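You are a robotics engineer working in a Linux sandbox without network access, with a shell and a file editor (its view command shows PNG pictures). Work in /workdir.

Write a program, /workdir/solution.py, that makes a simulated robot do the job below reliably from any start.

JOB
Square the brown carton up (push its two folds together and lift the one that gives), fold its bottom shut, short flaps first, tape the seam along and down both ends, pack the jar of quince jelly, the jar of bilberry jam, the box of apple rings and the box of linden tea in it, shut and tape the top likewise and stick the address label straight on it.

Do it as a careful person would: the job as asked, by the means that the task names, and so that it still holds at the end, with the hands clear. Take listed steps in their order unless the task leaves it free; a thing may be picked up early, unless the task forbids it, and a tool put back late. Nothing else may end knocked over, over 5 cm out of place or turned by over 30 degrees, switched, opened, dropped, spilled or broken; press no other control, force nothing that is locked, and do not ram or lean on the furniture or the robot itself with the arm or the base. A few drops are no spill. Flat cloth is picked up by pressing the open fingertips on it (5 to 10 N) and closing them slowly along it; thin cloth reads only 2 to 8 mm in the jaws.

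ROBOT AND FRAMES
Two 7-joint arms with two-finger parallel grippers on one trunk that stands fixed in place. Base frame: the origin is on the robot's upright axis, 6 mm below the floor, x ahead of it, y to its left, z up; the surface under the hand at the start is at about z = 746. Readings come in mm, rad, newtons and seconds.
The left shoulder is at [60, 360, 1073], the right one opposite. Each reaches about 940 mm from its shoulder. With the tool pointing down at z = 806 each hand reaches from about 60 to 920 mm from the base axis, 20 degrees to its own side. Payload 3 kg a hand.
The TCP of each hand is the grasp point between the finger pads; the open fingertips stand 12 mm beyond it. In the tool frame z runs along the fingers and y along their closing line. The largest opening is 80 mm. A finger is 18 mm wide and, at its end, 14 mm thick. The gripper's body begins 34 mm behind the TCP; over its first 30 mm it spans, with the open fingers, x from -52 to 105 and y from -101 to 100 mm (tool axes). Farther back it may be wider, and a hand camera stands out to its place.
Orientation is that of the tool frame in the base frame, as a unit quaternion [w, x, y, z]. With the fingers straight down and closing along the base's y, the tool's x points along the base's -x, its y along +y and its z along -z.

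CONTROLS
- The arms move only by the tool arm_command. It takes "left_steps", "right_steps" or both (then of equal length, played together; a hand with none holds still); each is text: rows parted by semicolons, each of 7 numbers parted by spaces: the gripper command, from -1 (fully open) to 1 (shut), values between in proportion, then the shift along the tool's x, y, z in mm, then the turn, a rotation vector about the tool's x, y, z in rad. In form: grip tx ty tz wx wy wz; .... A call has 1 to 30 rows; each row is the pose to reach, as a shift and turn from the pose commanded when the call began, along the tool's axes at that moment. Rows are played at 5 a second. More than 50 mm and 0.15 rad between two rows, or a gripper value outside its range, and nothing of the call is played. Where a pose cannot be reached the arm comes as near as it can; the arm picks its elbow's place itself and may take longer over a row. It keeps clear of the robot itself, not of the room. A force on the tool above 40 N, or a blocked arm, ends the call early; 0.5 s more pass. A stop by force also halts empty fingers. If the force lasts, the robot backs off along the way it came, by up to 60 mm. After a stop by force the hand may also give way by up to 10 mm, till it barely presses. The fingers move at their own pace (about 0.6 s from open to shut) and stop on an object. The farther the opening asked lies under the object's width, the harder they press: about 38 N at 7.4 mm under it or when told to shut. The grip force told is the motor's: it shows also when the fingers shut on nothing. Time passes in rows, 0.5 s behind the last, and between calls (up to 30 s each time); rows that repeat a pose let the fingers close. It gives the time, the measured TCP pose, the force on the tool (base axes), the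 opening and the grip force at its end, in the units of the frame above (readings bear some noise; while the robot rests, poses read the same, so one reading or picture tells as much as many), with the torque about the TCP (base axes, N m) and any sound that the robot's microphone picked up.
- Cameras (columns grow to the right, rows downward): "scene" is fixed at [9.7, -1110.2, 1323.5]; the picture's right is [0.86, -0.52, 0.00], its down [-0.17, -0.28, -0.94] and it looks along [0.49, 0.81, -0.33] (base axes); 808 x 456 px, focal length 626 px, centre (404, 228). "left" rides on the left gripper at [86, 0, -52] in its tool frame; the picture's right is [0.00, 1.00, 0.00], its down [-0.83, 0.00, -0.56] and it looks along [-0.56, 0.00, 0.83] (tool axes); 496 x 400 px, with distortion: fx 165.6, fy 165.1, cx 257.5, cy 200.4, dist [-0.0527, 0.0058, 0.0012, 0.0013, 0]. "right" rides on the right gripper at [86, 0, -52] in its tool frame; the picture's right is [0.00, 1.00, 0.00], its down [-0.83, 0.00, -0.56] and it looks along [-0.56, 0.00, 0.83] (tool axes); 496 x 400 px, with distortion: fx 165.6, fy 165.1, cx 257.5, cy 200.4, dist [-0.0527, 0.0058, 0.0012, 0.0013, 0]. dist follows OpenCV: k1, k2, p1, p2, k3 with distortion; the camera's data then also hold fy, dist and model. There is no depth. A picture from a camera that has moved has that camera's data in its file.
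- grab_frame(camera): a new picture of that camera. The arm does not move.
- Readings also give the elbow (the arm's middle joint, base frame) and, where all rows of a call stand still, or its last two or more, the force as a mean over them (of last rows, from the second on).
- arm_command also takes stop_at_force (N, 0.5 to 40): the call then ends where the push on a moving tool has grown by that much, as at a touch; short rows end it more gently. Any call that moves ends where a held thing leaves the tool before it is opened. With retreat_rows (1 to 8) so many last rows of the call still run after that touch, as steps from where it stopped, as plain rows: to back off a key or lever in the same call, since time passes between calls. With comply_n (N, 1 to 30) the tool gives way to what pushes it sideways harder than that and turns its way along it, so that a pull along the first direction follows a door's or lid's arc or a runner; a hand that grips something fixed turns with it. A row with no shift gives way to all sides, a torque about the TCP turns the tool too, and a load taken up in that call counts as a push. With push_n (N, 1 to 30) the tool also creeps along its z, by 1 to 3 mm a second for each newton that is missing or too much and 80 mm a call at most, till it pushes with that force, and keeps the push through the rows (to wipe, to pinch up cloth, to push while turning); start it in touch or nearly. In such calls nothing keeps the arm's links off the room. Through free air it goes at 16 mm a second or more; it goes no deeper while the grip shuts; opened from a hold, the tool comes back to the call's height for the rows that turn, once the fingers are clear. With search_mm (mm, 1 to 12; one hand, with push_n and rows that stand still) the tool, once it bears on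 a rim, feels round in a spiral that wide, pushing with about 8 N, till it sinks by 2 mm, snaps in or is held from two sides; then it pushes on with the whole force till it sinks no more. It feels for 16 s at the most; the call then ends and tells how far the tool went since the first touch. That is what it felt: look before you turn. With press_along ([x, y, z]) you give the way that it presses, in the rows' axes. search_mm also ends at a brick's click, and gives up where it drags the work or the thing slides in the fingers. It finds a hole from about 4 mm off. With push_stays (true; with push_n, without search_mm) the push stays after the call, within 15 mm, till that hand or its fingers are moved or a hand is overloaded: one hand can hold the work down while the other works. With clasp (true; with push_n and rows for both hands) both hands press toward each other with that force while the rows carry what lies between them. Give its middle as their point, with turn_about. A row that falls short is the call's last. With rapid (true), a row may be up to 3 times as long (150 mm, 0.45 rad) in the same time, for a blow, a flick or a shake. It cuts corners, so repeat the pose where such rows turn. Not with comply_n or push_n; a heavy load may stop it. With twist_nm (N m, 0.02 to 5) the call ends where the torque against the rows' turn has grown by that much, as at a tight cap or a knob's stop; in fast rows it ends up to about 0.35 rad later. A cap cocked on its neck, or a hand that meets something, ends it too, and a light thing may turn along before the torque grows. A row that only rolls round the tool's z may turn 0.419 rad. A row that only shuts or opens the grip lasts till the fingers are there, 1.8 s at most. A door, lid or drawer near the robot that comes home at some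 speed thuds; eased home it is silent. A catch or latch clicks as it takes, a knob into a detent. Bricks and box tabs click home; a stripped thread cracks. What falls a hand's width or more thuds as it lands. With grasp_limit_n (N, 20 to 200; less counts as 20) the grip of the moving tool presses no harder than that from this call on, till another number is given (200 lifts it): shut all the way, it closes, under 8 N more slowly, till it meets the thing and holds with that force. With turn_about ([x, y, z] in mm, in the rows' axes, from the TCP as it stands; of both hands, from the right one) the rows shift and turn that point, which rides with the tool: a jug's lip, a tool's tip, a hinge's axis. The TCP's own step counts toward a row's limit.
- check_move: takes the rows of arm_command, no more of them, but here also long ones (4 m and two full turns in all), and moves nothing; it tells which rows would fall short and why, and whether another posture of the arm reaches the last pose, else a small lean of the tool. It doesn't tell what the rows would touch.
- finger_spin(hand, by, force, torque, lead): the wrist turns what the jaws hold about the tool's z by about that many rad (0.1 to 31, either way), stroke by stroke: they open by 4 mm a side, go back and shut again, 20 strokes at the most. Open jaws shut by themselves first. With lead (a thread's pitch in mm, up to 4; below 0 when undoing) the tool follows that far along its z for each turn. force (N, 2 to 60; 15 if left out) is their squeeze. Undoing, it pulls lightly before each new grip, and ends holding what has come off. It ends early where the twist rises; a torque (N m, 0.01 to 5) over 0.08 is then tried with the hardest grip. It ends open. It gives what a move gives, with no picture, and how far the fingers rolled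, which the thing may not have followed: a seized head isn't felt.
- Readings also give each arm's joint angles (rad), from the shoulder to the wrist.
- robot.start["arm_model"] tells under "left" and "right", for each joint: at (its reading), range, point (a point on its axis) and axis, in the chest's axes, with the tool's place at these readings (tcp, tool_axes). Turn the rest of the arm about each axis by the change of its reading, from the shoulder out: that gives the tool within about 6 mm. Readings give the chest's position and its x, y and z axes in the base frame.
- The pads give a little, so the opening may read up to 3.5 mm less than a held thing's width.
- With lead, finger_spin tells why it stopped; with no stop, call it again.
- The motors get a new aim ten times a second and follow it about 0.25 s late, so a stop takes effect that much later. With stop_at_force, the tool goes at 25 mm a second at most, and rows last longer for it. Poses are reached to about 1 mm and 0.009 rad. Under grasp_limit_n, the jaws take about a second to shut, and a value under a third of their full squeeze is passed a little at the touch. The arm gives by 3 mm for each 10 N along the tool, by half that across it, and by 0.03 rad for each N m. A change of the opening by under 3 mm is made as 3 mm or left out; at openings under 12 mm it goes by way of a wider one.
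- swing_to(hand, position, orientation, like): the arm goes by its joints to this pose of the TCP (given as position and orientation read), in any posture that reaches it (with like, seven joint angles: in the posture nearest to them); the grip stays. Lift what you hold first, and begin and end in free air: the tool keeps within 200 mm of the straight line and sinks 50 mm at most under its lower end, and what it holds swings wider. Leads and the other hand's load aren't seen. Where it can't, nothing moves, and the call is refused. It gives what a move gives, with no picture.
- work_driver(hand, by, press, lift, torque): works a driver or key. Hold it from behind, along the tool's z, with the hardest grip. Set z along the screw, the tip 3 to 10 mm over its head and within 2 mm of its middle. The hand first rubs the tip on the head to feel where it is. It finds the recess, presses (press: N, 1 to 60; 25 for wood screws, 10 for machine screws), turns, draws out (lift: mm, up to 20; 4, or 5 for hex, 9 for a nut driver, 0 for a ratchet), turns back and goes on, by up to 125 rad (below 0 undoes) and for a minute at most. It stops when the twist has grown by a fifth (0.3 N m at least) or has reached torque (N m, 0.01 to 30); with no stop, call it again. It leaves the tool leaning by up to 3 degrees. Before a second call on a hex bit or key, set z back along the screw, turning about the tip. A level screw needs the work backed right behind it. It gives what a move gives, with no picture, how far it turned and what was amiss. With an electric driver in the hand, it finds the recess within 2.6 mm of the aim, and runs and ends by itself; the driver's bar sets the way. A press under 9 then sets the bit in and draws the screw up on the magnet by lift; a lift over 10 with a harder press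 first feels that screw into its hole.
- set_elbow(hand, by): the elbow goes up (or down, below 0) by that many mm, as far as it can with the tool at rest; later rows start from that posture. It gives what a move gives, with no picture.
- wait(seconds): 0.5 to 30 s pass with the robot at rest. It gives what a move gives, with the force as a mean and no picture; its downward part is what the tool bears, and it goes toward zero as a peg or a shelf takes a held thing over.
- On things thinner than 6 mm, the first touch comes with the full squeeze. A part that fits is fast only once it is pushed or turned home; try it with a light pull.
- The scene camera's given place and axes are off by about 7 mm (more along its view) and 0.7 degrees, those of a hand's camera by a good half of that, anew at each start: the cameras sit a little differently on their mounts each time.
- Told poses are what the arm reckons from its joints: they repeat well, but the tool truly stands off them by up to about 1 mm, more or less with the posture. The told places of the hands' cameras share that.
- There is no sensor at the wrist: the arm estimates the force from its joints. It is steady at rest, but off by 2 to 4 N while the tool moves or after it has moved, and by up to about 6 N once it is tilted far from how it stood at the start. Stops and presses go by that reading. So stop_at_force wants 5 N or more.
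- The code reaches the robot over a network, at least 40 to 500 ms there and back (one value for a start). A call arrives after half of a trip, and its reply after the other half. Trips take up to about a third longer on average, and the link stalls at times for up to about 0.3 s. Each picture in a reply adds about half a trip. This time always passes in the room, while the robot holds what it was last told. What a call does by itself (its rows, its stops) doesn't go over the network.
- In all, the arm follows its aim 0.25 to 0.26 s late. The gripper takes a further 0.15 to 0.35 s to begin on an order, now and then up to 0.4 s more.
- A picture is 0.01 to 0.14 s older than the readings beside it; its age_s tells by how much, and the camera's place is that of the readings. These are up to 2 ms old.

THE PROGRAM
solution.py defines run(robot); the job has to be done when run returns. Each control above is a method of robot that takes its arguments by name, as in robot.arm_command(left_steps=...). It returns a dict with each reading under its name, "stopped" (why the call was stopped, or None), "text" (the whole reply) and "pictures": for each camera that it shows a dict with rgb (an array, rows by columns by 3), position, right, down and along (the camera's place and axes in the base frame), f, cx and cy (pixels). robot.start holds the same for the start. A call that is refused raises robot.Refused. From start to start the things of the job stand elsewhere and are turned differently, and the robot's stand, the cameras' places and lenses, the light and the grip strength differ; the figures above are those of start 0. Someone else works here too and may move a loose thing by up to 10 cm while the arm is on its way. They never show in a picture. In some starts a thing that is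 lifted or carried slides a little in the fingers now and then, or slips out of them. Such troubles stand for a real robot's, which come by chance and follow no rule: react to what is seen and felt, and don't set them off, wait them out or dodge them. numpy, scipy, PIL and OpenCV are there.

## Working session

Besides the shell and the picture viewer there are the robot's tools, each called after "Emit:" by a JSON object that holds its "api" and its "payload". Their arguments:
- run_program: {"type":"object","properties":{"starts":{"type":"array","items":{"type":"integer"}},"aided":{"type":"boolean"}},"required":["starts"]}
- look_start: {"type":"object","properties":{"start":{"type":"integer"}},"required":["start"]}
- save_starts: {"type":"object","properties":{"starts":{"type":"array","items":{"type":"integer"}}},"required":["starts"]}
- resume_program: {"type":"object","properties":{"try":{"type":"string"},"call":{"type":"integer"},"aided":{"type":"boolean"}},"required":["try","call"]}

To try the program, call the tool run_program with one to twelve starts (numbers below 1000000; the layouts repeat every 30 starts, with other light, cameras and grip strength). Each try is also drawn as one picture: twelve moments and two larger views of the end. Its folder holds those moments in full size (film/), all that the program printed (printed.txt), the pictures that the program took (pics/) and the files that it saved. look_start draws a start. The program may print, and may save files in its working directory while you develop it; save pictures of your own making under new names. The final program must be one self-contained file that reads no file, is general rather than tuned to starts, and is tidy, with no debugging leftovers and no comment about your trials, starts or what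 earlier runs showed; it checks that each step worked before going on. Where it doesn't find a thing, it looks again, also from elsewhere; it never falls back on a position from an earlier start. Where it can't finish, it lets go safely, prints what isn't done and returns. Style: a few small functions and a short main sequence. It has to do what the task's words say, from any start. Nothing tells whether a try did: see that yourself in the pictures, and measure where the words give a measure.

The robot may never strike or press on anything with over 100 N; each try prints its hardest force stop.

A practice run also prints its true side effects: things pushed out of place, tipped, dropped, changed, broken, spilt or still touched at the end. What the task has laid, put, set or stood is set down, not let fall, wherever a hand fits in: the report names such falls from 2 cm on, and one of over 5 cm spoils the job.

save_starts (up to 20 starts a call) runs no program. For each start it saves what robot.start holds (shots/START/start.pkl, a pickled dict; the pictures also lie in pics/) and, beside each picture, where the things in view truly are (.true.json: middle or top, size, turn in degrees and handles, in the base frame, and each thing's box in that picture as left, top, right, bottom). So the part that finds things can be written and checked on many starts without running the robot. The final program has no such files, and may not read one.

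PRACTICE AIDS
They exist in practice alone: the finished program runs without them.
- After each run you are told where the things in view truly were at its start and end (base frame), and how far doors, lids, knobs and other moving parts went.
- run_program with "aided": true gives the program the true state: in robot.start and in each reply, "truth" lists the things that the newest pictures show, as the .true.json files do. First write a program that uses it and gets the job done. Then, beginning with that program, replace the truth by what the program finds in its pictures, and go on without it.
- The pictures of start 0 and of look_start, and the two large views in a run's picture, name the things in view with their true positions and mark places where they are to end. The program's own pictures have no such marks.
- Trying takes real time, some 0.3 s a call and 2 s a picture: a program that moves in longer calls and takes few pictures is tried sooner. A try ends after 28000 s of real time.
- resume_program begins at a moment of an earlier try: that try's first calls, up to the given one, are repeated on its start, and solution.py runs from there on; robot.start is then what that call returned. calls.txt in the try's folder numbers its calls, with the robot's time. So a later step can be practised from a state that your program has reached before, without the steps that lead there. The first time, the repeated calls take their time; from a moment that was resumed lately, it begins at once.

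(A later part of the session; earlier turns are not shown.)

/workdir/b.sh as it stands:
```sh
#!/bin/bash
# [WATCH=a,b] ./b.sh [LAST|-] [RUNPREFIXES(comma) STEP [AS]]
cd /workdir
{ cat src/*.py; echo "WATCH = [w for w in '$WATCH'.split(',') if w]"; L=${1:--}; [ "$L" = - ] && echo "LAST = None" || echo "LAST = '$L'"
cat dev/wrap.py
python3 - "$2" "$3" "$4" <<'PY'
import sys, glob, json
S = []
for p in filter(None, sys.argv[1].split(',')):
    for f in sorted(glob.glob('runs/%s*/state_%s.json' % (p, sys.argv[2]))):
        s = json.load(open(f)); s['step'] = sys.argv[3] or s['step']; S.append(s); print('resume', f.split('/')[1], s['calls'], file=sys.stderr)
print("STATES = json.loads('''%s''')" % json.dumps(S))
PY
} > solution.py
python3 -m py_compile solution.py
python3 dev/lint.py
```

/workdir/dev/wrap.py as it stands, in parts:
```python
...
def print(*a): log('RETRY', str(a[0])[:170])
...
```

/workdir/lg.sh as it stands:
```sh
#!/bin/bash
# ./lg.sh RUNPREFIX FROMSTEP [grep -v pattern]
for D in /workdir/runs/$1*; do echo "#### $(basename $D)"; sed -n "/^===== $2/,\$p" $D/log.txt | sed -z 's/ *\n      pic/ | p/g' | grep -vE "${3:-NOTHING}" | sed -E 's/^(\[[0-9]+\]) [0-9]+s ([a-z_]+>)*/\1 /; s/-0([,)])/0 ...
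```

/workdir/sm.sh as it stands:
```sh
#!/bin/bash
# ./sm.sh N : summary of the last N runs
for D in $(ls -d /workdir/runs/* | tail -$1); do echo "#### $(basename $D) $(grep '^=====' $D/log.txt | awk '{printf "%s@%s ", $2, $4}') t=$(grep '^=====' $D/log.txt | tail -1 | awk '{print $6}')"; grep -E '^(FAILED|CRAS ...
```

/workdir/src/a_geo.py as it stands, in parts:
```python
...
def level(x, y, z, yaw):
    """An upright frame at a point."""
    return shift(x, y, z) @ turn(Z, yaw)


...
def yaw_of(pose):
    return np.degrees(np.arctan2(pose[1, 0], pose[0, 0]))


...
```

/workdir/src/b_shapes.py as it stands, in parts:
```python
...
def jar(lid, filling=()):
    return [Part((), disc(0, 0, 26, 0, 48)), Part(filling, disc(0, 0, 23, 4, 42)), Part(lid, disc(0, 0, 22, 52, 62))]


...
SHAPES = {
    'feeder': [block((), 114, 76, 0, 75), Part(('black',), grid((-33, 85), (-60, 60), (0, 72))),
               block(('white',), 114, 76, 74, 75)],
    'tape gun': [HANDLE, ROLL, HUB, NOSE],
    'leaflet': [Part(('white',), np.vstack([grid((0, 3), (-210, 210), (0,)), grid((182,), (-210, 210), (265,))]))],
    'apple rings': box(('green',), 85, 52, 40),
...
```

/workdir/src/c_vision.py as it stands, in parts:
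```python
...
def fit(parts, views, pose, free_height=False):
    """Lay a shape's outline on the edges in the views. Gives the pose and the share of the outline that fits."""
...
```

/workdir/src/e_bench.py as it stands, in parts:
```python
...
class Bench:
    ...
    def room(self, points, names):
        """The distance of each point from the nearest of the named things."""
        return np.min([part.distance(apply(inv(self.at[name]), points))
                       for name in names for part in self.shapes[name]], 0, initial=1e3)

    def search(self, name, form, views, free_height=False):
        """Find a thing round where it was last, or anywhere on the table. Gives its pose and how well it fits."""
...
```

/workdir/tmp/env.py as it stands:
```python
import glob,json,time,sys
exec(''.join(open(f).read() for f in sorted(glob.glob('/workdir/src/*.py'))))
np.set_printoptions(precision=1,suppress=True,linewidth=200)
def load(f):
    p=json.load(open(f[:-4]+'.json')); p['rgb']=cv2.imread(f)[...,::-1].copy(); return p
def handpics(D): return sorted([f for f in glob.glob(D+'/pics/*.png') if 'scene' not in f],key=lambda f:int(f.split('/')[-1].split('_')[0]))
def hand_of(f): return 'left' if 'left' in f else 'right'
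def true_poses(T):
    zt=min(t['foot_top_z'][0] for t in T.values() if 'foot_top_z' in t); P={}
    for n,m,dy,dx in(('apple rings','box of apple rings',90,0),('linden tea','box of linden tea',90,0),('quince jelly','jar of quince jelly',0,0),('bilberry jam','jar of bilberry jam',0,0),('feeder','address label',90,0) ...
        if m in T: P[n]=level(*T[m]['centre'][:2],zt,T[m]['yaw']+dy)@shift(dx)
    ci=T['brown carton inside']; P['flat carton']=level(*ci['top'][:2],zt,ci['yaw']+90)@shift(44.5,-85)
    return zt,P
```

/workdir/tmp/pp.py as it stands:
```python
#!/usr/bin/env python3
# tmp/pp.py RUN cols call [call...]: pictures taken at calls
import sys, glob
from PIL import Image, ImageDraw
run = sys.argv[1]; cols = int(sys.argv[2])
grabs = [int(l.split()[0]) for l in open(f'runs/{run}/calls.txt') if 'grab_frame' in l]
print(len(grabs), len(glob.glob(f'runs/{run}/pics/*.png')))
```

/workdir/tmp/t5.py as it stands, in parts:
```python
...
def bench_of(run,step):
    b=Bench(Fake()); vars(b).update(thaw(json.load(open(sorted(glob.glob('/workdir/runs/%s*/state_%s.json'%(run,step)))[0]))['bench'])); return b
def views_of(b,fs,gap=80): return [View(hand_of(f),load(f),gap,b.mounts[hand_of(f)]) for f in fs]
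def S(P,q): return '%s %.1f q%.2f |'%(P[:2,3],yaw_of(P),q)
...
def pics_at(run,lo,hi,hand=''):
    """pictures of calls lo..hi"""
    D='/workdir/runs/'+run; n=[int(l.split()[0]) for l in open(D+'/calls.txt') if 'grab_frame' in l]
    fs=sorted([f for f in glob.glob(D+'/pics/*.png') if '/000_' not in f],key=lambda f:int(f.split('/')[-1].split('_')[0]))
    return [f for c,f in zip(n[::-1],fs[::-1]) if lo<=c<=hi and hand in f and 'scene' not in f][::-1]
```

```bash
cd /workdir && ./sm.sh 12 | sed -E 's/survey@0 make_room@[0-9]+ //'
```

```text
#### 086_start46 square_up@96 stand_up@134 fold_bottom@152 tape_bottom@190 turn_over@266 pack@305 fold_top@401 tape_top@453 stick_label@528 press_label@586 end@612  t=1330.7
CHECK label 0.76 (3.1,1.8,1.0) true ['(1.0)', 0]
CHECK label 0.76 (2.8,1.8,0.7) true ['(1.0)', 0]
#### 086_start57 square_up@96 stand_up@134 fold_bottom@152 tape_bottom@190 turn_over@265 pack@304 fold_top@432 tape_top@484 stick_label@559 press_label@618 end@644  t=1350.6
[342] carry:1050 R(780,-400,849) e(0,0,0) F(1,-0,1) g38 ## stopped in row 5 (right hand): the held thing left the tool; the commanded pose is now the measured one
CHECK fallen apple rings (0.91,0.63,0.52,0.55) False (85,52,40) (781.0,-399.0,3.0) true ['(779,-398,765,-86,0)']
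CHECK label 0.77 (-11.0,-2.5,-5.4) true ['(-6.0)', 0]
CHECK label 0.75 (-13.0,-3.9,-6.7) true ['(-6.0)', 0]
#### 086_start59 square_up@58 stand_up@96 fold_bottom@114 tape_bottom@152 turn_over@228 pack@267  t=569.4
 [430] in_place bilberry jam False (.16,.36) (840.3,108.6,-164.5) true (802,-74,772,107,0)
[431] travel:978 L(470,290,1099) e(0,0,0) F(0,1,2) g80 R(838,107,1088) e(0,0,0) F(0,1,-0) g80 ## right hand out of reach, approached as far as the arm can: row 5 (row 5: the arm is stretched; short by 11.0 mm and 0.0 rad)
 [437] in_place bilberry jam False (.16,.24) (839.8,107.7,-163.6) true (802,-74,772,107,0)
[438] travel:978 L(470,290,1099) e(0,0,0) F(-1,-0,2) g80 R(837,107,1087) e(0,0,0) F(-1,1,0) g80 ## right hand out of reach, approached as far as the arm can: row 5 (row 5: the arm is stretched; short by 11.0 mm and 0.0 rad)
RETRY pack: the bilberry jam is not where it seems to be
FAILED pack gave up
#### 086_start63 square_up@77 stand_up@128 fold_bottom@146 tape_bottom@184 turn_over@259 pack@298 fold_top@426 tape_top@478 stick_label@554 press_label@613 end@640  t=1445.8
CHECK fallen linden tea (0.86,0.88,0.69,0.43) False (75,48,36) (502.8,458.1,-22.7) true ['(503,457,755,68,0)']
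CHECK label 0.76 (-4.4,1.0,0.7) true ['(1.0)', 0]
CHECK label 0.78 (-4.3,1.3,0.7) true ['(1.0)', 0]
#### 086_start74 square_up@58 stand_up@98 fold_bottom@116 tape_bottom@190 turn_over@267 pack@307 fold_top@402 tape_top@454 stick_label@532 press_label@591 end@617  t=1389.5
RETRY fold_bottom: a long flap is not between the fingers
[150] travel:1516 L(589,189,1174) e(0,0,0) F(2,0,2) g80 R(494,-166,1136) e(0,0,0) F(1,-0,-4) g80 ## right hand out of reach, approached as far as the arm can: row 6 (row 6: joint 7 at its end (1 is at the shoulder); short by 38.0 
CHECK label 0.86 (-1.3,0.7,1.0) true ['(1.0)', 1]
CHECK label 0.84 (-1.5,0.8,0.9) true ['(1.0)', 1]
#### 086_start77 square_up@77 stand_up@115 fold_bottom@133 tape_bottom@207 turn_over@282 pack@322 fold_top@417 tape_top@469 stick_label@546 press_label@610 end@637  t=1472.2
[51] feel:500 R(701,-180,802) e(0,0,0) F(0,-1,0) g43 ## stopped in row 2 (right hand): the force on the tool changed by as much as was asked; the commanded pose now lies on the row's line, as far along as the tool got
RETRY fold_bottom: a long flap is not between the fingers
[167] travel:1516 L(559,198,1152) e(0,0,0) F(1,2,-1) g80 R(467,-158,1125) e(0,0,0) F(-1,1,2) g80 ## right hand out of reach, approached as far as the arm can: row 5 (row 5: joint 7 at its end (1 is at the shoulder); short by 18.0 
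CHECK label 0.74 (2.8,1.4,1.8) true ['(1.0)', 0]
CHECK label 0.76 (-2.9,-0.7,-0.8) true ['(1.0)', 0]
#### 086_start78 square_up@96 stand_up@134 fold_bottom@152 tape_bottom@190 turn_over@267 pack@306 fold_top@401 tape_top@453 stick_label@531 press_label@590 end@616  t=1351.1
[67] drag_clear:950 L(419,205,798) e(0,0,0) F(0,-2,-1) g10 ## stopped in row 12 (left hand): the force on the tool passed its limit at 40 N (the readings are from after the stop); the commanded pose is now the measured one
CHECK tape 0.98 1.0 1.0
CHECK label 0.72 (-6.3,3.2,-0.4) true ['(0.0)', 0]
CHECK label 0.74 (-2.4,1.5,-0.4) true ['(0.0)', 0]
#### 086_start80 square_up@102 stand_up@141 fold_bottom@159 tape_bottom@197 turn_over@271 pack@310 fold_top@416 tape_top@468 stick_label@541 press_label@600 end@626  t=1277.6
 [319] in_place linden tea False (.00,.74) (400.5,500.3,-43.7) true (440,560,749,136,0)
CHECK label 0.74 (-4.1,1.5,0.1) true ['(1.0)', 0]
CHECK label 0.76 (1.9,1.4,-0.1) true ['(1.0)', 0]
#### 086_start81 square_up@96 stand_up@134 fold_bottom@152 tape_bottom@190 turn_over@267 pack@321 fold_top@416 tape_top@468 stick_label@545 press_label@604 end@630  t=1264.5
[89] feel:500 L(540,460,781) e(0,0,0) F(-1,0,1) g47 ## stopped in row 2 (left hand): the force on the tool changed by as much as was asked; the commanded pose now lies on the row's line, as far along as the tool got
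CHECK label 0.77 (-0.5,0.8,-4.2) true ['(-3.0)', 0]
CHECK label 0.76 (-5.0,1.5,-4.2) true ['(-3.0)', 0]
#### 086_start83 square_up@58 stand_up@96 fold_bottom@114 tape_bottom@152 turn_over@228 pack@267 fold_top@379 tape_top@431 stick_label@505 press_label@564 end@590  t=1295.2
CHECK label 0.67 (5.9,0.3,0.5) true ['(1.0)', 0]
CHECK label 0.70 (6.8,2.0,-0.5) true ['(1.0)', 0]
#### 086_start85 square_up@83 stand_up@122 fold_bottom@140 tape_bottom@178 turn_over@256 pack@295 fold_top@390 tape_top@442 stick_label@520 press_label@579 end@606  t=1286.3
CHECK label 0.71 (-6.6,2.7,-1.0) true ['(0.0)', 0]
CHECK label 0.72 (-9.4,2.1,-0.5) true ['(0.0)', 0]
#### 086_start86 square_up@58 stand_up@97 fold_bottom@115 tape_bottom@153 turn_over@231 pack@270 fold_top@387 tape_top@439  t=973.1
RETRY tape_top: a pose was out of reach
[535] feel:500 R(421,-290,780) e(0,0,0) F(0,1,0) g42 ## right hand out of reach, approached as far as the arm can: row 2 (row 2: joint 6 at its end (1 is at the shoulder); short by 6.0 mm and 0.017 rad)
RETRY tape_top: a pose was out of reach
[560] feel:500 R(420,-290,780) e(0,0,0) F(-1,-0,-0) g42 ## right hand out of reach, approached as far as the arm can: row 2 (row 2: joint 6 at its end (1 is at the shoulder); short by 6.0 mm and 0.017 rad)
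RETRY tape_top: a pose was out of reach
FAILED tape_top gave up
```

```bash
cd /workdir && W=170 ./lg.sh 086_start59 pack | grep -E 'bilberry|RETRY' | head -14; for s in 74 77; do W=200 ./lg.sh 086_start$s fold_bottom | head -26 | tail -16; done
```

```text
 [346] see bilberry jam True (1.00,1.00) (762.0,-150.9,173.7) true (763,-151,772,106,0)
 [348] see bilberry jam False (.12,.53) (762.0,-150.9,173.7) true (802,-74,772,107,0)
 [355] see bilberry jam True (.61,.76) (840.0,108.6,-168.5) true (802,-74,772,107,0)
 [357] see bilberry jam False (.16,.47) (840.0,108.6,-168.5) true (802,-74,772,107,0)
 [362] see bilberry jam True (.80,.80) (839.3,107.6,-167.8) true (802,-74,772,107,0)
 [364] see bilberry jam False (.15,.47) (839.3,107.6,-167.8) true (802,-74,772,107,0)
 [369] see bilberry jam True (.76,.76) (840.2,108.3,-167.1) true (802,-74,772,107,0)
 [371] see bilberry jam False (.28,.23) (840.2,108.3,-167.1) true (802,-74,772,107,0)
 [376] see bilberry jam True (.76,.76) (839.6,107.7,-166.4) true (802,-74,772,107,0)
RETRY pack: the bilberry jam is not where it seems to be
 [390] see bilberry jam False (.15,.45) (839.6,107.7,-166.4) true (802,-74,772,107,0)
 [395] see bilberry jam True (.73,.73) (840.1,108.4,-165.8) true (802,-74,772,107,0)
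 [397] see bilberry jam False (.20,.50) (840.1,108.4,-165.8) true (802,-74,772,107,0)
 [402] see bilberry jam True (.80,.80) (839.8,108.4,-165.2) true (802,-74,772,107,0)
[136] travel:1205 L(510,55,999) g80 R(415,-146,978) g80 
[137] fold_shut:1206 R(416,-96,978) g80 
[138] fold_shut:1207 L(510,12,935) e(1,0,4) F(1,4,11) g78 R(418,-81,932) g80 
[139] fold_shut:1208 R(429,-95,991) g80 
[140] grip:1192 R(429,-96,991) g3 
[141] fold_shut:1210 R(469,-98,971) g4 
[142] fold_shut:1211 L(523,12,1054) g80 
[143] fold_shut:1212 R(488,-97,944) g4 
[144] fold_shut:1213 L(588,120,991) g80 
[145] grip:1192 L(588,120,991) g0 
RETRY fold_bottom: a long flap is not between the fingers
[146] grip:512 L(588,120,991) g22 
[147] let_go:514 L(588,189,1003) g22 
[148] grip:512 R(488,-96,952) e(2,1,9) F(1,1,20) g22 
[149] let_go:514 R(496,-166,948) g26 
[150] travel:1516 L(589,189,1174) g80 R(494,-166,1136) g80 ## right hand out of reach, approached as far as the arm can: row 6 (row 6: joint 7 at its end (1 is at the shoulder); short by 38.0 mm and 0
[153] travel:1205 L(481,64,1005) g80 R(386,-137,984) g80 
[154] fold_shut:1206 R(387,-87,984) g80 
[155] fold_shut:1207 L(481,21,941) e(1,0,4) F(0,5,10) g78 R(389,-72,937) g80 
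[156] fold_shut:1208 R(400,-86,997) g80 
[157] grip:1192 R(400,-86,997) g3 
[158] fold_shut:1210 R(440,-88,977) g4 
[159] fold_shut:1211 L(494,21,1060) g80 
[160] fold_shut:1212 R(457,-88,950) g4 
[161] fold_shut:1213 L(559,128,996) g80 
[162] grip:1192 L(559,128,997) g0 
RETRY fold_bottom: a long flap is not between the fingers
[163] grip:512 L(559,128,997) g22 
[164] let_go:514 L(559,198,1009) g22 
[165] grip:512 R(459,-88,958) e(1,0,8) F(-3,1,27) g21 
[166] let_go:514 R(467,-157,954) e(0,0,1) F(-1,4,6) g26 
[167] travel:1516 L(559,198,1152) g80 R(467,-158,1125) g80 ## right hand out of reach, approached as far as the arm can: row 5 (row 5: joint 7 at its end (1 is at the shoulder); short by 18.0 mm and 0
```

```bash
cd /workdir && WATCH=fold_shut,pinch_flap ./b.sh fold_bottom 086_start74,086_start77 fold_bottom; cat pp.py | head -20; ./pp.py 086_start59 3 348 355 357
```

```text
#!/usr/bin/env python3
# ./pp.py RUN cols call [call...]: pictures taken at calls
import sys, glob
from PIL import Image, ImageDraw
run = sys.argv[1]; cols = int(sys.argv[2])
n = [int(l.split()[0]) for l in open(f'runs/{run}/calls.txt') if 'grab_frame' in l]
fs = sorted([f for f in glob.glob(f'runs/{run}/pics/*.png') if '/000_' not in f], key=lambda f: int(f.split('/')[-1].split('_')[0]))
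d = dict(zip(n[::-1], fs[::-1])); ims = []
for c in map(int, sys.argv[3:]):
    im = Image.open(d[c]).convert('RGB'); im = im.resize((im.width * 400 // im.height, 400)); ImageDraw.Draw(im).text((4, 4), f'{c} ' + d[c].split('/')[-1], fill='red'); ims.append(im)
w = max(i.width for i in ims); M = Image.new('RGB', (w * cols, 400 * -(-len(ims) // cols)))
for i, im in enumerate(ims): M.paste(im, (i % cols * w, i // cols * 400))
M.save('tmp/m.png')resume 086_start74 116
resume 086_start77 133
```

View /workdir/tmp/m.png

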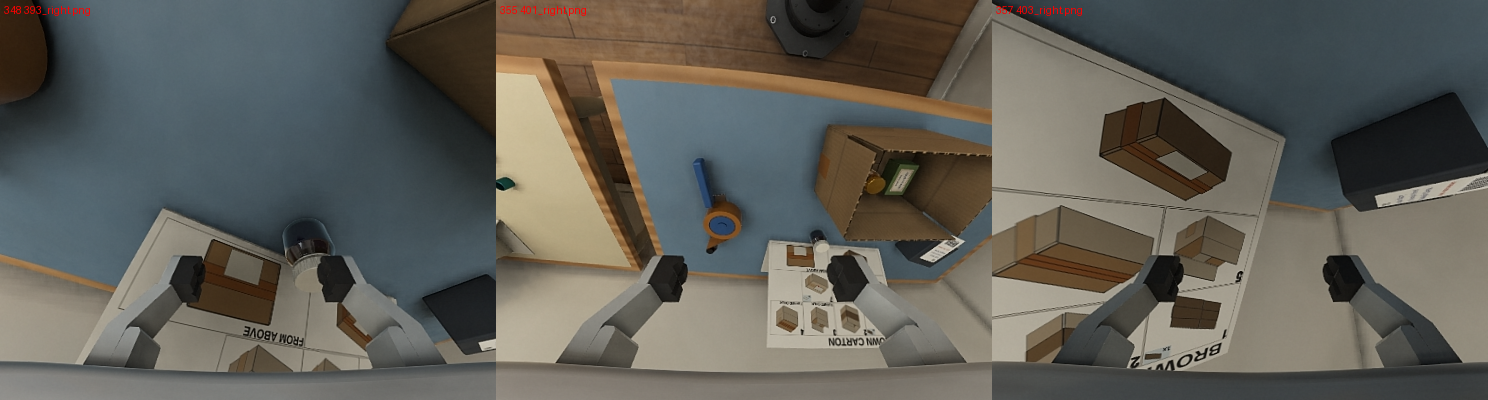

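```bash
cd /workdir && sed -n '1,150p' src/c_vision.py; cat tmp/t5.py | head -50
```

```text
# ------------------------------------------------------------------ pictures

CAMERA = shift(86, 0, -52) @ turn(Y, -34.17) @ turn(Z, 90)


class View:
    """A picture from a hand, with the true place of its camera."""

    def __init__(self, hand, picture, gap, mount):
        self.hand, self.rgb = hand, np.ascontiguousarray(picture['rgb'], np.uint8)
        self.pose = shift(*picture['position'])
        axes = np.column_stack([picture[axis] for axis in ('right', 'down', 'along')])
        self.pose[:3, :3] = Rotation.from_matrix(axes).as_matrix()
        self.pose = self.pose @ mount
        self.lens = np.array([[picture['f'], 0, picture['cx']], [0, picture.get('fy', picture['f']), picture['cy']],
                              [0, 0, 1]])
        self.dist = np.array(picture.get('dist', np.zeros(5)), float)
        own = np.zeros(self.rgb.shape[:2], np.uint8)
        shell = int(self.pixels(apply(inv(CAMERA), (26, 0, -34)))[1])
        own[shell:] = 1
        for finger in hand_parts(gap)[:2]:
            cv2.fillConvexPoly(own, cv2.convexHull(self.pixels(apply(inv(CAMERA), finger)).astype(np.int32)), 1)
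        self.free = 1 - cv2.dilate(own, np.ones((17, 17))).astype(np.float32)
        self.smooth = cv2.GaussianBlur(self.rgb.astype(np.float32), (0, 0), .6) + 2
        red, green, blue = np.log(self.smooth / np.median(self.smooth[-40:, 100:-100], (0, 1))).transpose(2, 0, 1)
        tint = np.dstack([red - green, green - blue, (red + green + blue) / 3])
        self.kind = np.argmin([norm((tint - c) * (1, .7, .15), axis=2) for c in COLOURS.values()], 0)

    def mask(self, colours):
        return np.isin(self.kind, [list(COLOURS).index(c) for c in colours]) * self.free

    def pixels(self, local):
        """Where points given in the camera's frame show; far outside the picture if they don't."""
        k1, k2, p1, p2, k3 = self.dist
        x, y = (local[..., i] / np.maximum(local[..., 2], 1e-3) for i in (0, 1))
        r2 = x * x + y * y
        gain = 1 + r2 * (k1 + r2 * (k2 + r2 * k3))
        bent = np.stack([x * gain + 2 * p1 * x * y + p2 * (r2 + 2 * x * x),
                         y * gain + 2 * p2 * x * y + p1 * (r2 + 2 * y * y)], -1)
        return np.where(r2[..., None] < 6, bent * self.lens.diagonal()[:2] + self.lens[:2, 2], -99)

    def project(self, points):
        return self.pixels(apply(inv(self.pose), points))

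    def features(self):
        """Unit rays to the picture's key points, and their descriptors."""
        grey = cv2.resize(cv2.cvtColor(self.rgb, cv2.COLOR_RGB2GRAY), None, fx=2, fy=2, interpolation=cv2.INTER_CUBIC)
        free = cv2.resize(self.free.astype(np.uint8), grey.shape[::-1])
        keys, words = cv2.SIFT_create(1500, 3, .012, 10, 1.6, True).detectAndCompute(grey, free)
        spots = (np.array([[key.pt] for key in keys]) - .5) / 2
        rays = cv2.undistortPointsIter(spots, self.lens, self.dist, None, None, (3, 50, 1e-9))[:, 0]
        rays = np.column_stack([rays, np.ones(len(rays))])
        return rays / norm(rays, axis=1)[:, None], np.sqrt(words / words.sum(1)[:, None])


def sample(image, pixels):
    return cv2.remap(image, pixels.astype(np.float32), None, cv2.INTER_LINEAR)


def share(views, colours, points):
    """For a 2-D array of points, the share of the views in which each has one of the colours."""
    hits, seen = 0, 1e-6
    for view in views:
        pixels = view.project(points)
        sight = view.pose[:3, 3] - points
        weight = (300 / norm(sight, axis=-1)) ** 4
        hits = hits + weight * sample(view.mask(colours), pixels)
        seen = seen + weight * sample(view.free, pixels)
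    return hits / seen


def matched_rays(views):
    """Pairs of rays to the same spot: both views' numbers and both rays."""
    features = [view.features() for view in views]
    for i, j in itertools.combinations(range(len(views)), 2):
        (rays_i, words_i), (rays_j, words_j) = features[i], features[j]
        other = inv(views[i].pose) @ views[j].pose
        if norm(other[:3, 3]) > 40:
            planes = np.cross(other[:3, 3], rays_i)
            planes /= norm(planes, axis=1)[:, None]
            alike = words_i @ words_j.T * (abs(planes @ other[:3, :3] @ rays_j.T) < .05)
            second, best = np.partition(alike, -2)[:, -2:].T
            mate = alike.argmax(1)
            sure = (alike.argmax(0)[mate] == np.arange(len(mate))) & (best > .92) & (1 - best < .6 * (1 - second))
            yield from ((i, j, rays_i[k], rays_j[mate[k]]) for k in np.flatnonzero(sure))


def calibrate(views):
    """How each camera sits off its told place: the offsets that make matched rays meet."""
    first, second, rays_a, rays_b = map(np.array, zip(*matched_rays(views)))

    def mounts(offsets):
        return {hand: shift(*o[:3]) @ turn(o[3:], .1) for hand, o in zip(SIDE, offsets.reshape(2, 6))}

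    def misses(offsets):
        mount = mounts(offsets)
        poses = np.array([view.pose @ mount[view.hand] for view in views])
        a = np.einsum('nij,nj->ni', poses[first, :3, :3], rays_a)
        b = np.einsum('nij,nj->ni', poses[second, :3, :3], rays_b)
        base = poses[second, :3, 3] - poses[first, :3, 3]
        scale = np.hypot(norm(np.cross(base, a), axis=1), norm(np.cross(base, b), axis=1))
        return np.append(600 * (np.cross(a, b) * base).sum(1) / scale, offsets / 4)

    found = np.zeros(12)
    for scale in (5, 1.5):
        found = least_squares(misses, found, loss='cauchy', f_scale=scale).x
    return mounts(found)


def stencil(parts, index, yaw, cell):
    """A kernel that answers to a part seen from above: its colour inside, other colours around it."""
    size = int(max(norm(part.corners[:, :2], axis=1).max() for part in parts) / cell) + 6
    inside = np.zeros((2 * size + 1,) * 2, np.uint8)
    for k, part in enumerate(parts[index:]):
        corners = apply(turn(Z, yaw), part.corners)[:, 1::-1] / cell + size
        cv2.fillConvexPoly(inside, cv2.convexHull(corners.round().astype(np.int32)), int(k == 0))
    around = cv2.dilate(inside, np.ones((9, 9))) - cv2.dilate(inside, np.ones((3, 3)))
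    return inside / inside.sum() - around / around.sum()


def scan(parts, views, centre, reach, allowed, cell=4):
    """The likeliest rough poses of a shape within reach of a point, each with its score (0 to 1)."""
    axes = [np.arange(c - r, c + r, cell) for c, r in zip(centre, reach)]
    floor = np.dstack([*np.meshgrid(*axes, indexing='ij'), np.full([len(axis) for axis in axes], centre[2])])

    def layer(part):
        _, across, up = part.corners.T
        heights = (up[across > across.max() - .1].max(),) if len(parts) > 1 else (0, min(up.max(), WALL))
        return np.float32(np.min([share(views, part.colours, floor + Z * height) for height in heights], 0))
    layers = {k: layer(part) for k, part in enumerate(parts) if part.colours}
    yaws = range(-180, 180, 4)
    scores = np.dstack([np.mean([cv2.filter2D(layer, -1, stencil(parts, k, yaw, cell), borderType=cv2.BORDER_CONSTANT)
                                 for k, layer in layers.items()], 0) for yaw in yaws])
    best = np.where(allowed(floor), scores.max(2), -1)
    for _ in range(5):
        peak = np.unravel_index(best.argmax(), best.shape)
        yield level(*floor[peak], yaws[scores[peak].argmax()]), best[peak]
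        best[norm(floor - floor[peak], axis=2) < 50] = -1


def outline(view, part, pose):
    """Points along a part's outline as the view sees it, their pixels and the outward normals there."""
    local = apply(inv(view.pose) @ pose, part.corners)
    hull = cv2.convexHull((local[:, :2] / np.maximum(local[:, 2:], 1)).astype(np.float32), returnPoints=False)
    ring = part.corners[hull[:, 0]]
    sides = np.roll(ring, -1, 0) - ring
    ends = np.cumsum(norm(sides, axis=1))
    way = np.arange(.5, 80) / 80 * ends[-1]
    side = np.searchsorted(ends, way)
    ahead = sides[side] / norm(sides[side], axis=1)[:, None]
from env import *
import json,re
class Fake:
    start={h+k:v for h in SIDE for k,v in(('_position',[0,0,0]),('_orientation',[1,0,0,0]))}
exec(re.search(r'def thaw.*?(?=^def run)',open('/workdir/dev/wrap.py').read(),re.S|re.M).group(0))
def bench_of(run,step):
    b=Bench(Fake()); vars(b).update(thaw(json.load(open(sorted(glob.glob('/workdir/runs/%s*/state_%s.json'%(run,step)))[0]))['bench'])); return b
def views_of(b,fs,gap=80): return [View(hand_of(f),load(f),gap,b.mounts[hand_of(f)]) for f in fs]
def S(P,q): return '%s %.1f q%.2f |'%(P[:2,3],yaw_of(P),q)
if __name__=='__main__':
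  b=bench_of('047','tape_bottom')
  fs=handpics('/workdir/runs/047_start1'); print([f.split('/')[-1] for f in fs[-22:]][:8])
  b.shapes['carton']=BOTTOM_UP[0]; vs=views_of(b,fs[-18:-16]); print(S(*b.search('carton',vs,level(510,70,740,92))))
  fs=handpics('/workdir/runs/046_start1'); print([f.split('/')[-1] for f in fs[-12:]])
  for pair in (fs[-10:-8],fs[-8:-6],fs[-10:-6],fs[-3:-2]):
    vs=views_of(b,pair); print(*[S(*fit(f,vs,level(510,70,b.top,92))) for f in BOTTOM_UP])
def pics_at(run,lo,hi,hand=''):
    """pictures of calls lo..hi"""
    D='/workdir/runs/'+run; n=[int(l.split()[0]) for l in open(D+'/calls.txt') if 'grab_frame' in l]
    fs=sorted([f for f in glob.glob(D+'/pics/*.png') if '/000_' not in f],key=lambda f:int(f.split('/')[-1].split('_')[0]))
    return [f for c,f in zip(n[::-1],fs[::-1]) if lo<=c<=hi and hand in f and 'scene' not in f][::-1]
```

Emit:
{"api": "resume_program", "payload": {"try": "086_start74", "call": 116, "aided": true}}

```text
start 74: the program ran to its end; ended at 338 s after 59 calls; force stops 0; side effects: none; picture: runs/087_start74/film.png
truly, at the start (base frame, mm): brown carton middle [433.0, 77.0, 733.0], turned -91.0 degrees; jar of quince jelly middle [694.0, 51.0, 762.0], turned -164.0 degrees; brown carton inside top [389.0, 78.0, 819.0], turned -91.0 degrees; jar of bilberry jam middle [546.0, -272.0, 762.0], turned 86.0 degrees; box of apple rings middle [349.0, -289.0, 751.0], turned 153.0 degrees; box of linden tea middle [582.0, 356.0, 749.0], turned 70.0 degrees; address label middle [747.0, 255.0, 806.0], turned -60.0 degrees; brown carton right top flap middle [519.0, -130.0, 736.0], turned to -0.0 degrees (shut 90.0, open 0.0); brown carton back top flap middle [523.0, -95.0, 742.0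], turned to 0.0 degrees (shut 90.0, open 0.0); brown carton right wall middle [429.0, -128.0, 736.0], turned to 2.0 degrees (shut 90.0, open 0.0); brown carton back wall middle [430.0, -93.0, 742.0], turned to 178.0 degrees (shut 90.0, open 0.0); brown carton left wall middle [434.0, 112.0, 740.0], turned to 2.0 degrees (shut 90.0, open 0.0); brown carton left top flap middle [524.0, 110.0, 740.0], turned to 0.0 degrees (shut 90.0, open 0.0); brown carton left bottom flap middle [344.0, 114.0, 740.0], turned to 0.0 degrees (shut 90.0, open 0.0); blue tape gun middle [508.0, -455.0, 760.0], turned -15.0 degrees; brown carton front top flap middle [527.0, 75.0, 733.0], turned to 0.0 degrees (shut 90.0, open 0.0)
truly, at the end (base frame, mm): brown carton middle [420.0, 15.0, 867.0], turned -91.0 degrees; jar of quince jelly middle [741.0, 420.0, 762.0], turned -164.0 degrees; brown carton inside top [507.0, 13.0, 912.0], turned -91.0 degrees; jar of bilberry jam middle [659.0, -360.0, 762.0], turned 86.0 degrees; box of apple rings middle [349.0, -289.0, 751.0], turned 153.0 degrees; box of linden tea middle [582.0, 356.0, 749.0], turned 70.0 degrees; address label middle [747.0, 255.0, 806.0], turned -60.0 degrees; brown carton left bottom flap middle [507.0, 89.0, 915.0], turned to 88.4 degrees (shut 90.0, open 0.0); brown carton left wall middle [510.0, 132.0, 867.0], turned to 88.0 degrees (shut 90.0, open 0.0); brown carton right bottom flap middle [507.0, -69.0, 915.0], turned to 88.3 degrees (shut 90.0, open 0.0); brown carton right wall middle [504.0, -112.0, 867.0], turned to 88.0 degrees (shut 90.0, open 0.0); brown carton front bottom flap middle [446.0, 14.0, 953.0], turned to 35.9 degrees (shut 90.0, open 0.0); brown carton back bottom flap middle [570.0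, 6.0, 954.0], turned to 32.6 degrees (shut 90.0, open 0.0); brown carton left top flap middle [510.0, 132.0, 777.0], turned to -0.0 degrees (shut 90.0, open 0.0); brown carton right top flap middle [504.0, -112.0, 777.0], turned to 0.0 degrees (shut 90.0, open 0.0); blue tape gun middle [508.0, -455.0, 760.0], turned -15.0 degrees
truly, parts that move: brown carton right top flap turns from 90 (shut) to 0 (open) degrees: -0 at the start, -0 to -0 on the way, 0 at the end; brown carton back top flap turns from 90 (shut) to 0 (open) degrees: 0 at the start, 0 to 1.3 on the way, 1.1 at the end; brown carton right wall turns from 90 (shut) to 0 (open) degrees: 2 at the start, 2 to 94.5 on the way, 88 at the end; brown carton back wall turns from 90 (shut) to 0 (open) degrees: 178 at the start, 85.5 to 178 on the way, 92 at the end; brown carton left wall turns from 90 (shut) to 0 (open) degrees: 2 at the start, 2 to 94.5 on the way, 88 at the end; brown carton left top flap turns from 90 (shut) to 0 (open) degrees: 0 at the start, 0 to 0 on the way, -0 at the end; brown carton left bottom flap turns from 90 (shut) to 0 (open) degrees: 0 at the start, 0 to 89.3 on the way, 88.4 at the end; brown carton front top flap turns from 90 (shut) to 0 (open) degrees: 0 at the start, 0 to 1 on the way, 0.5 at the end
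```

```bash
cd /workdir && W=200 ./lg.sh 087 fold_bottom | head -32
```

```text
#### 087_start74
===== fold_bottom call 116 t 246.2
 [121] see carton True (.78,.78) (510.1,4.2,0.2) true lb=40 fb=-3 w=83 c(508.5,2.5,867.0) yaw0
[122] travel:1160 L(510,204,1154) g80 R(510,-196,1155) g80 
 [124] see carton True (.62,.64) (506.8,2.7,0.5) true lb=40 fb=-3 w=83 c(508.5,2.5,867.0) yaw0
[127] press:1181 R(509,-119,1024) g0 | p 128 lb=40 fb=-3 w=83 c(508.5,2.5,867.0) yaw0
[129] press:1181 R(509,-119,1015) e(0,0,2) F(0,0,6) g0 | p 130 lb=40 fb=-3 w=83 c(509.0,2.5,867.0) yaw0
[131] press:1181 R(511,-34,930) e(3,-1,5) F(1,-4,10) g0 | p 132 lb=50 rb=91 w=88 c(510.5,11.5,868.0) yaw-1
[133] press:1181 R(508,-70,1052) g0 | p 134 lb=40 rb=65 w=87 c(505.5,12.0,867.0) yaw-1
 [139] see carton True (.78,.78) (507.0,12.3,-0.8) true lb=40 rb=65 w=87 c(505.5,12.0,867.0) yaw-1
[140] travel:1205 L(509,55,999) g80 R(418,-148,978) g80 | p 141 lb=40 rb=65 w=87 c(505.5,12.0,867.0) yaw-1
[142] fold_shut:1206 R(418,-98,979) g80 | p 143 lb=40 rb=65 w=87 c(505.5,12.0,867.0) yaw-1
[144] fold_shut:1207 L(508,12,934) e(0,-1,2) F(3,2,8) g80 R(419,-82,931) g80 | p 145 lb=87 rb=88 w=88 c(507.0,10.0,867.0) yaw-1
[146] fold_shut:1208 R(431,-97,991) g80 | p 147 lb=88 rb=88 w=88 c(506.5,10.0,867.0) yaw-1
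[148] grip:1192 R(431,-97,991) g3 | p 149 lb=88 rb=88 fb=10 w=88 c(507.0,9.5,867.0) yaw-1
[150] fold_shut:1210 R(470,-98,972) g3 | p 151 fb=44 w=88 c(507.0,9.5,867.5) yaw-1
[152] fold_shut:1211 L(523,12,1053) g80 | p 153 lb=89 rb=84 fb=44 w=88 c(506.5,9.5,867.5) yaw-1
[154] fold_shut:1212 R(488,-98,944) g3 | p 155 fb=71 w=88 c(506.5,9.5,868.0) yaw-1
[156] fold_shut:1213 L(585,121,991) g80 | p 157 fb=71 w=88 c(506.0,10.5,868.0) yaw-1
[158] grip:1192 L(585,121,991) g3 | p 159 fb=71 bb=8 w=88 c(506.0,10.0,868.0) yaw-1
[160] fold_shut:1216 L(527,122,948) g3 | p 161 fb=71 bb=66 w=88 c(507.5,10.0,868.0) yaw-1
[162] fold_shut:1217 L(553,122,978) g3 R(462,-97,978) g3 | p 163 lb=88 rb=88 fb=36 bb=35 w=88 c(507.0,10.0,868.0) yaw-1
[164] grip:1218 L(553,122,978) g30 R(462,-97,978) g30 | p 165 lb=88 rb=88 fb=36 bb=33 w=88 c(507.0,10.0,867.0) yaw-1
[166] fold_shut:1219 L(553,182,979) g30 R(460,-158,979) g30 | p 167 lb=88 rb=88 fb=36 bb=33 w=88 c(507.0,10.0,867.0) yaw-1
 [172] see carton True (.58,.59) (508.4,9.9,-1.0) true lb=88 rb=88 fb=36 bb=33 w=88 c(507.0,10.0,867.0) yaw-1
===== tape_bottom call 172 t 334.9
END lb=88 rb=88 fb=36 bb=33 w=88 c(507.0,10.0,867.0) yaw-1
```

```bash
cd /workdir && for s in 74 77; do W=160 ./lg.sh 086_start$s fold_bottom | sed '/===== tape_bottom/,$d' | grep 'see carton'; done; grep -h 'fold_shut:120[78]\|fold_shut:1213' runs/086*/log.txt | grep -oE 'fold_shut:12(07|13) L\([^)]*\) e\([^)]*\) F\([^)]*\)' | sed -E 's/L\([^)]*\) //' | sort | uniq -c | sort -k2,2 -k1,1nr | grep 1207 | head -30; sed -n '144p' runs/086_start74/calls.txt | cut -c1-300
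```

```text
 [121] see carton True (.78,.78) (510.0,2.5,0.3) true lb=40 fb=-3 w=83 c(508.5,2.5,867.0) yaw0
 [124] see carton True (.64,.64) (507.1,3.0,0.4) true lb=40 fb=-3 w=83 c(508.5,2.5,867.0) yaw0
 [135] see carton True (.75,.75) (507.7,12.3,-1.9) true lb=40 rb=51 w=86 c(505.5,13.0,867.0) yaw-2
 [157] see carton True (.10,.71) (503.5,-74.1,20.0) true lb=88 rb=82 fb=32 w=88 c(501.5,-74.5,867.0) yaw20
 [160] see carton True (.64,.62) (502.0,-77.4,20.5) true lb=88 rb=82 fb=32 w=88 c(501.5,-74.5,867.0) yaw20
 [171] see carton True (.71,.71) (503.5,-74.4,20.2) true lb=88 rb=82 fb=32 w=88 c(501.5,-74.5,867.0) yaw20
 [190] see carton True (.72,.72) (500.3,-60.0,19.1) true lb=88 rb=88 fb=36 bb=32 w=88 c(499.0,-59.5,867.0) yaw20
 [138] see carton True (.61,.62) (480.1,11.2,0.6) true lb=40 w=84 c(479.5,12.0,874.0) yaw0
 [141] see carton True (.73,.73) (478.3,12.3,0.0) true lb=40 w=84 c(479.5,12.0,874.0) yaw0
 [152] see carton True (.73,.73) (478.6,21.5,-1.9) true lb=41 rb=56 w=86 c(476.5,22.5,874.0) yaw-2
 [174] see carton True (.16,.68) (482.4,-60.0,13.5) true lb=88 rb=82 fb=32 w=88 c(482.0,-56.0,874.0) yaw14
 [177] see carton True (.69,.70) (482.0,-56.8,13.4) true lb=88 rb=82 fb=32 w=88 c(482.0,-56.0,874.0) yaw14
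 [188] see carton True (.64,.66) (482.8,-56.9,13.4) true lb=88 rb=82 fb=32 w=88 c(481.0,-56.0,874.0) yaw14
 [207] see carton True (.69,.71) (480.7,-41.4,13.9) true lb=88 rb=88 fb=36 bb=32 w=88 c(478.0,-41.0,874.0) yaw14
      1 fold_shut:1207 e(0,-0,1) F(-1,2,4)
      1 fold_shut:1207 e(0,-0,1) F(-1,2,6)
      1 fold_shut:1207 e(0,-0,1) F(-2,2,6)
      1 fold_shut:1207 e(0,-0,1) F(0,3,6)
      1 fold_shut:1207 e(0,-0,1) F(1,4,6)
      1 fold_shut:1207 e(0,-1,1) F(2,-0,4)
      1 fold_shut:1207 e(0,0,1) F(-1,2,4)
      1 fold_shut:1207 e(0,0,1) F(-1,3,4)
      1 fold_shut:1207 e(0,0,1) F(1,1,6)
      1 fold_shut:1207 e(0,0,1) F(1,2,6)
      1 fold_shut:1207 e(0,0,1) F(3,4,5)
      1 fold_shut:1207 e(0,0,3) F(0,2,9)
      1 fold_shut:1207 e(1,-0,1) F(2,4,6)
      1 fold_shut:1207 e(1,-0,3) F(1,1,6)
      1 fold_shut:1207 e(1,-0,4) F(-0,0,10)
      1 fold_shut:1207 e(1,-0,4) F(0,5,10)
      1 fold_shut:1207 e(1,-1,4) F(1,0,9)
      1 fold_shut:1207 e(1,0,1) F(-0,3,5)
      1 fold_shut:1207 e(1,0,1) F(0,0,5)
      1 fold_shut:1207 e(1,0,2) F(-0,2,8)
      1 fold_shut:1207 e(1,0,2) F(-1,2,4)
      1 fold_shut:1207 e(1,0,3) F(-0,4,6)
      1 fold_shut:1207 e(1,0,4) F(-0,3,8)
      1 fold_shut:1207 e(1,0,4) F(1,4,11)
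      1 fold_shut:1207 e(1,1,5) F(1,4,10)
144 306.4 s arm_command
```

```bash
cd /workdir && sed -n '150,200p' src/c_vision.py; cat tmp/env.py; cat > tmp/t60.py <<'E'
from t5 import *
b=bench_of('086_start59','pack'); name='bilberry jam'
for n in ('apple rings','linden tea','quince jelly'): del b.at[n]
print(b.at['leaflet'][:2,3], yaw_of(b.at['leaflet']), b.room(np.array([[840,108,b.top+30.],[802,-74,b.top+30]]),['leaflet']))
V={c:views_of(b,pics_at('086_start59',c,c,'right')) for c in (348,355,357)}
for label,form in (('plain',SHAPES[name]),('dark',jar(('white',),('black',)))):
  for cs in ((348,),(355,),(348,355),(355,357)):
    vs=sum((V[c] for c in cs),[])
    print(label,cs,S(*b.search(name,form,vs)),'true',S(*fit(form,vs,level(802,-74,b.top,0))),'false',S(*fit(form,vs,level(840,108,b.top,0))))
E
cd tmp && python3 t60.py
```

```text
    ahead = sides[side] / norm(sides[side], axis=1)[:, None]
    points = ring[side] + sides[side] - ahead * (ends[side] - way)[:, None]
    pixels = view.project(apply(pose, points))
    normals = (view.project(apply(pose, points + ahead)) - pixels)[:, ::-1] * (1, -1)
    shown = (sample(view.free, pixels[None])[0] > .99) & (local[:, 2].min() > 1)
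    return points[shown], pixels[shown], normals[shown] / norm(normals[shown], axis=1)[:, None]


def edges(view, part, pose, reach):
    """For each outline point: its pixels per unit of x, y, z and yaw, and how far out the part's edge really lies."""
    points, pixels, normals = outline(view, part, pose)
    if not len(points):
        return np.zeros((0, 5))
    offsets = np.arange(-reach - 2.5, reach + 2.6, .25)
    line = pixels[:, None] + offsets[:, None] * normals[:, None]
    rgb, within, free = (sample(image, line) for image in (view.smooth, view.mask(part.colours), view.free))
    strength = norm(rgb[:, 13:-7] - rgb[:, 7:-13], axis=2) * within[:, :-20] * (free - within)[:, 20:]
    strength *= 1 - .4 * (offsets[10:-10] / reach) ** 2
    miss = np.where(strength.max(1) > 5, offsets[10:-10][strength.argmax(1)], np.nan)
    rates = [((view.project(apply(pose @ level(*unit), points)) - pixels) * normals).sum(1) for unit in np.eye(4)]
    return np.column_stack([*rates, miss])


def fit(parts, views, pose, free_height=False):
    """Lay a shape's outline on the edges in the views. Gives the pose and the share of the outline that fits."""
    held = np.diag([.02, .02, .02 if free_height else 1e6, .02])
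    for reach in (12, 8, 5, 5):
        found = np.vstack([edges(view, part, pose, reach) for view in views for part in parts if part.colours])
        rates, miss = np.hsplit(found[np.isfinite(found[:, 4])], [4])
        change = np.zeros((4, 1))
        for slack in np.geomspace(reach / 2, .7, 12):
            weights = 1 / (1 + ((miss - rates @ change) / slack) ** 2) ** 2
            change = np.linalg.solve(rates.T @ (weights * rates) + held, rates.T @ (weights * miss))
        pose = pose @ level(*change[:, 0])
    return pose, np.sum(abs(miss - rates @ change) < 1.5) / max(len(found), 30)


def best_fit(parts, views, candidates, free_height=False):
    """Of the rough poses from a scan, the one that fits best, and how well."""
    fits = [(*fit(parts, views, pose, free_height), score) for pose, score in candidates]
    return max(fits, key=lambda found: found[1] + found[2] / 2)[:2]


import glob,json,time,sys
exec(''.join(open(f).read() for f in sorted(glob.glob('/workdir/src/*.py'))))
np.set_printoptions(precision=1,suppress=True,linewidth=200)
def load(f):
    p=json.load(open(f[:-4]+'.json')); p['rgb']=cv2.imread(f)[...,::-1].copy(); return p
def handpics(D): return sorted([f for f in glob.glob(D+'/pics/*.png') if 'scene' not in f],key=lambda f:int(f.split('/')[-1].split('_')[0]))
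def hand_of(f): return 'left' if 'left' in f else 'right'
def true_poses(T):
    zt=min(t['foot_top_z'][0] for t in T.values() if 'foot_top_z' in t); P={}
    for n,m,dy,dx in(('apple rings','box of apple rings',90,0),('linden tea','box of linden tea',90,0),('quince jelly','jar of quince jelly',0,0),('bilberry jam','jar of bilberry jam',0,0),('feeder','address label',90,0),('tape gun','blue tape gun',0,0),('leaflet','leaflet',90,-96)):
        if m in T: P[n]=level(*T[m]['centre'][:2],zt,T[m]['yaw']+dy)@shift(dx)
    ci=T['brown carton inside']; P['flat carton']=level(*ci['top'][:2],zt,ci['yaw']+90)@shift(44.5,-85)
    return zt,P
[855.4 -27.7] -7.376683734633288 [43.9 55.7]
plain (348,) [ 956.6 -142.3] -171.6 q0.50 | true [797.2 -78. ] 0.6 q0.31 | false [840. 108.] 0.0 q0.00 |
plain (355,) [839.9 108.6] -169.5 q0.76 | true [802. -74.] 0.0 q0.00 | false [839.8 108.3] 0.0 q0.78 |
plain (348, 355) [839.9 108.6] -169.5 q0.76 | true [797.2 -78. ] 0.6 q0.31 | false [839.8 108.3] 0.0 q0.78 |
plain (355, 357) [ 809.8 -140.4] 177.6 q0.60 | true [802. -74.] 0.0 q0.00 | false [840.6 112.5] 2.0 q0.37 |
dark (348,) [ 801.3 -200.6] -174.0 q0.22 | true [796.6 -77.8] -2.6 q0.17 | false [840. 108.] 0.0 q0.00 |
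dark (355,) [839.9 108.6] -169.5 q0.35 | true [826.8 -58. ] 1.2 q0.63 | false [839.8 108.3] 0.0 q0.36 |
dark (348, 355) [839.9 108.3] -179.5 q0.36 | true [797.  -77.7] -0.3 q0.20 | false [839.8 108.3] 0.0 q0.36 |
dark (355, 357) [ 809.8 -140.4] 177.6 q0.30 | true [826.8 -58. ] 1.2 q0.63 | false [840.7 112.5] 1.3 q0.18 |
```

```bash
cd /workdir && W=230 ./lg.sh 086_start86 tape_top | sed -n '/see tape gun/,$p' | head -24; W=200 ./lg.sh 086_start63 tape_top | sed -n '/see tape gun/,$p' | head -8; cat tmp/kin.py | head -40
```

```text
 [469] see tape gun True (.45,.46) (493.8,-480.0,8.3) true (492,-480,778,8,0)
[470] travel:959 R(454,-503,818) g42 
 [471] see tape gun True (.24,.25) (492.4,-478.1,9.6) true (492,-480,778,8,0)
[472] feel:500 R(454,-501,773) g42 
[473] grip:965 R(454,-501,773) g30 
[474] close_in:966 R(470,-500,773) g30 
[475] grip:967 R(470,-500,773) g22 
[476] carry:1050 R(469,-499,873) g22 
[477] travel:1275 L(486,60,1137) g80 R(469,-500,1073) g22 
[478] gun_grip:1276 R(557,-330,1098) g0 ## stopped in row 7 (right hand): the held thing left the tool; the commanded pose is now the measured one
 q [[-0.037, -0.431, 0.689, 2.44, -0.396, 0.562, 1.073], [0.19, -0.063, -0.284, 2.075, 0.435, 1.354, 0.147]]
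CHECK fallen tape gun (0.24,0.57) True (309,125,65) (488.4,-290.7,12.8) true ['(489,-290,776,13,176)']
[506] travel:978 R(437,-285,859) g80 
 [507] see tape gun True (.43,.46) (488.2,-291.4,12.1) true (489,-290,776,13,176)
[508] travel:959 R(421,-289,819) g42 
 [509] see tape gun True (.38,.38) (487.9,-292.3,12.7) true (489,-290,776,13,176)
[510] feel:500 R(421,-290,780) g42 ## right hand out of reach, approached as far as the arm can: row 2 (row 2: joint 6 at its end (1 is at the shoulder); short by 6.0 mm and 0.017 rad)
 q [[0.133, -0.407, 0.035, 2.475, 0.014, 1.072, 0.155], [0.464, 0.417, -0.33, 2.918, -0.272, -0.565, -2.916]]
RETRY tape_top: a pose was out of reach
[511] grip:512 L(470,290,1078) g80 
[512] let_go:514 L(470,290,1148) g80 
[513] grip:512 R(421,-290,780) g64 
[514] let_go:514 R(395,-295,846) g64 
 [523] see carton True (.65,.66) (515.3,64.3,96.5) true S fb=90 ft=52 bt=53 w=88 c(515.0,62.5,801.0) yaw-84
 [508] see tape gun True (.57,.56) (423.0,-411.0,-8.3) true (425,-412,766,-8,0)
[509] travel:959 R(379,-422,806) g42 
 [510] see tape gun True (.28,.28) (421.4,-410.2,-7.9) true (425,-412,766,-8,0)
[511] feel:500 R(377,-421,761) g42 
[512] grip:965 R(377,-421,761) g30 
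[513] close_in:966 R(394,-423,761) g30 
[514] grip:967 R(393,-424,761) g22 
[515] carry:1050 R(393,-423,861) g22 
import numpy as np, pickle
from scipy.spatial.transform import Rotation as Rot
from scipy.optimize import minimize
np.set_printoptions(precision=2, suppress=True, linewidth=200)
A = lambda *v: np.array(v, float)
X, Y, Z = np.eye(3)
def unit(v): v = np.asarray(v, float); return v / np.linalg.norm(v)
def rot(axis, deg): return Rot.from_rotvec(unit(axis) * np.radians(deg)).as_matrix()
def tool(z, x):
    z = unit(z); x = unit(np.asarray(x, float) - z * (z @ np.asarray(x, float)))
    return np.column_stack([x, np.cross(z, x), z])
DOWN = tool(-Z, -X)
def pose(p, R):
    T = np.eye(4); T[:3, :3] = R; T[:3, 3] = p; return T
def at(R, p, tip=A(0, 0, 12)): return pose(p - R @ tip, R)
M = pickle.load(open('/workdir/shots/5/start.pkl', 'rb'))['arm_model']
RNG = np.array(M['left']['range'])
def rod(a, t):
    K = np.array([[0, -a[2], a[1]], [a[2], 0, -a[0]], [-a[1], a[0], 0]]); return np.eye(3) + np.sin(t) * K + (1 - np.cos(t)) * K @ K
def fk(h, q):
    m = M[h]; R = np.eye(3); t = A(0, 0, 1073.1); P = []; Ax = []
    for a, p, q0, qi in zip(m['axis'], m['point'], m['at'], q):
        a = unit(a); p = A(*p); P.append(R @ p + t); Ax.append(R @ a)
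        r = rod(a, qi - q0); t = t + R @ (p - r @ p); R = R @ r
    T = pose(R @ m['tcp'] + t, R @ np.array(m['tool_axes']).T)
    P = np.array(P); Ax = np.array(Ax)
    return T, P, np.vstack([np.cross(Ax, T[:3, 3] - P).T / 300, Ax.T])
def ik(h, T, q, n=60, centre=0.0):
    q = np.array(q, float)
    for i in range(n):
        F, P, J = fk(h, q)
        e = np.r_[(T[:3, 3] - F[:3, 3]) / 300, Rot.from_matrix(T[:3, :3] @ F[:3, :3].T).as_rotvec()]
        if np.linalg.norm(e) < 1e-4 and not centre: break
        Jp = J.T @ np.linalg.inv(J @ J.T + 1e-3 * np.eye(6))
        push = np.exp(-(q - RNG[:, 0]) / .2) - np.exp(-(RNG[:, 1] - q) / .2)
        d = Jp @ e + (np.eye(7) - np.linalg.pinv(J) @ J) @ push * (centre if i < n - 8 else 0)
        q = np.clip(q + d / max(1, np.abs(d).max() / .3), *RNG.T)
    return q, np.linalg.norm(e)
def margin(q): return np.minimum(q - RNG[:, 0], RNG[:, 1] - q)
HOME = A(0.3, 0, 0, 2.2, 0, 0.95, 0.3)
```

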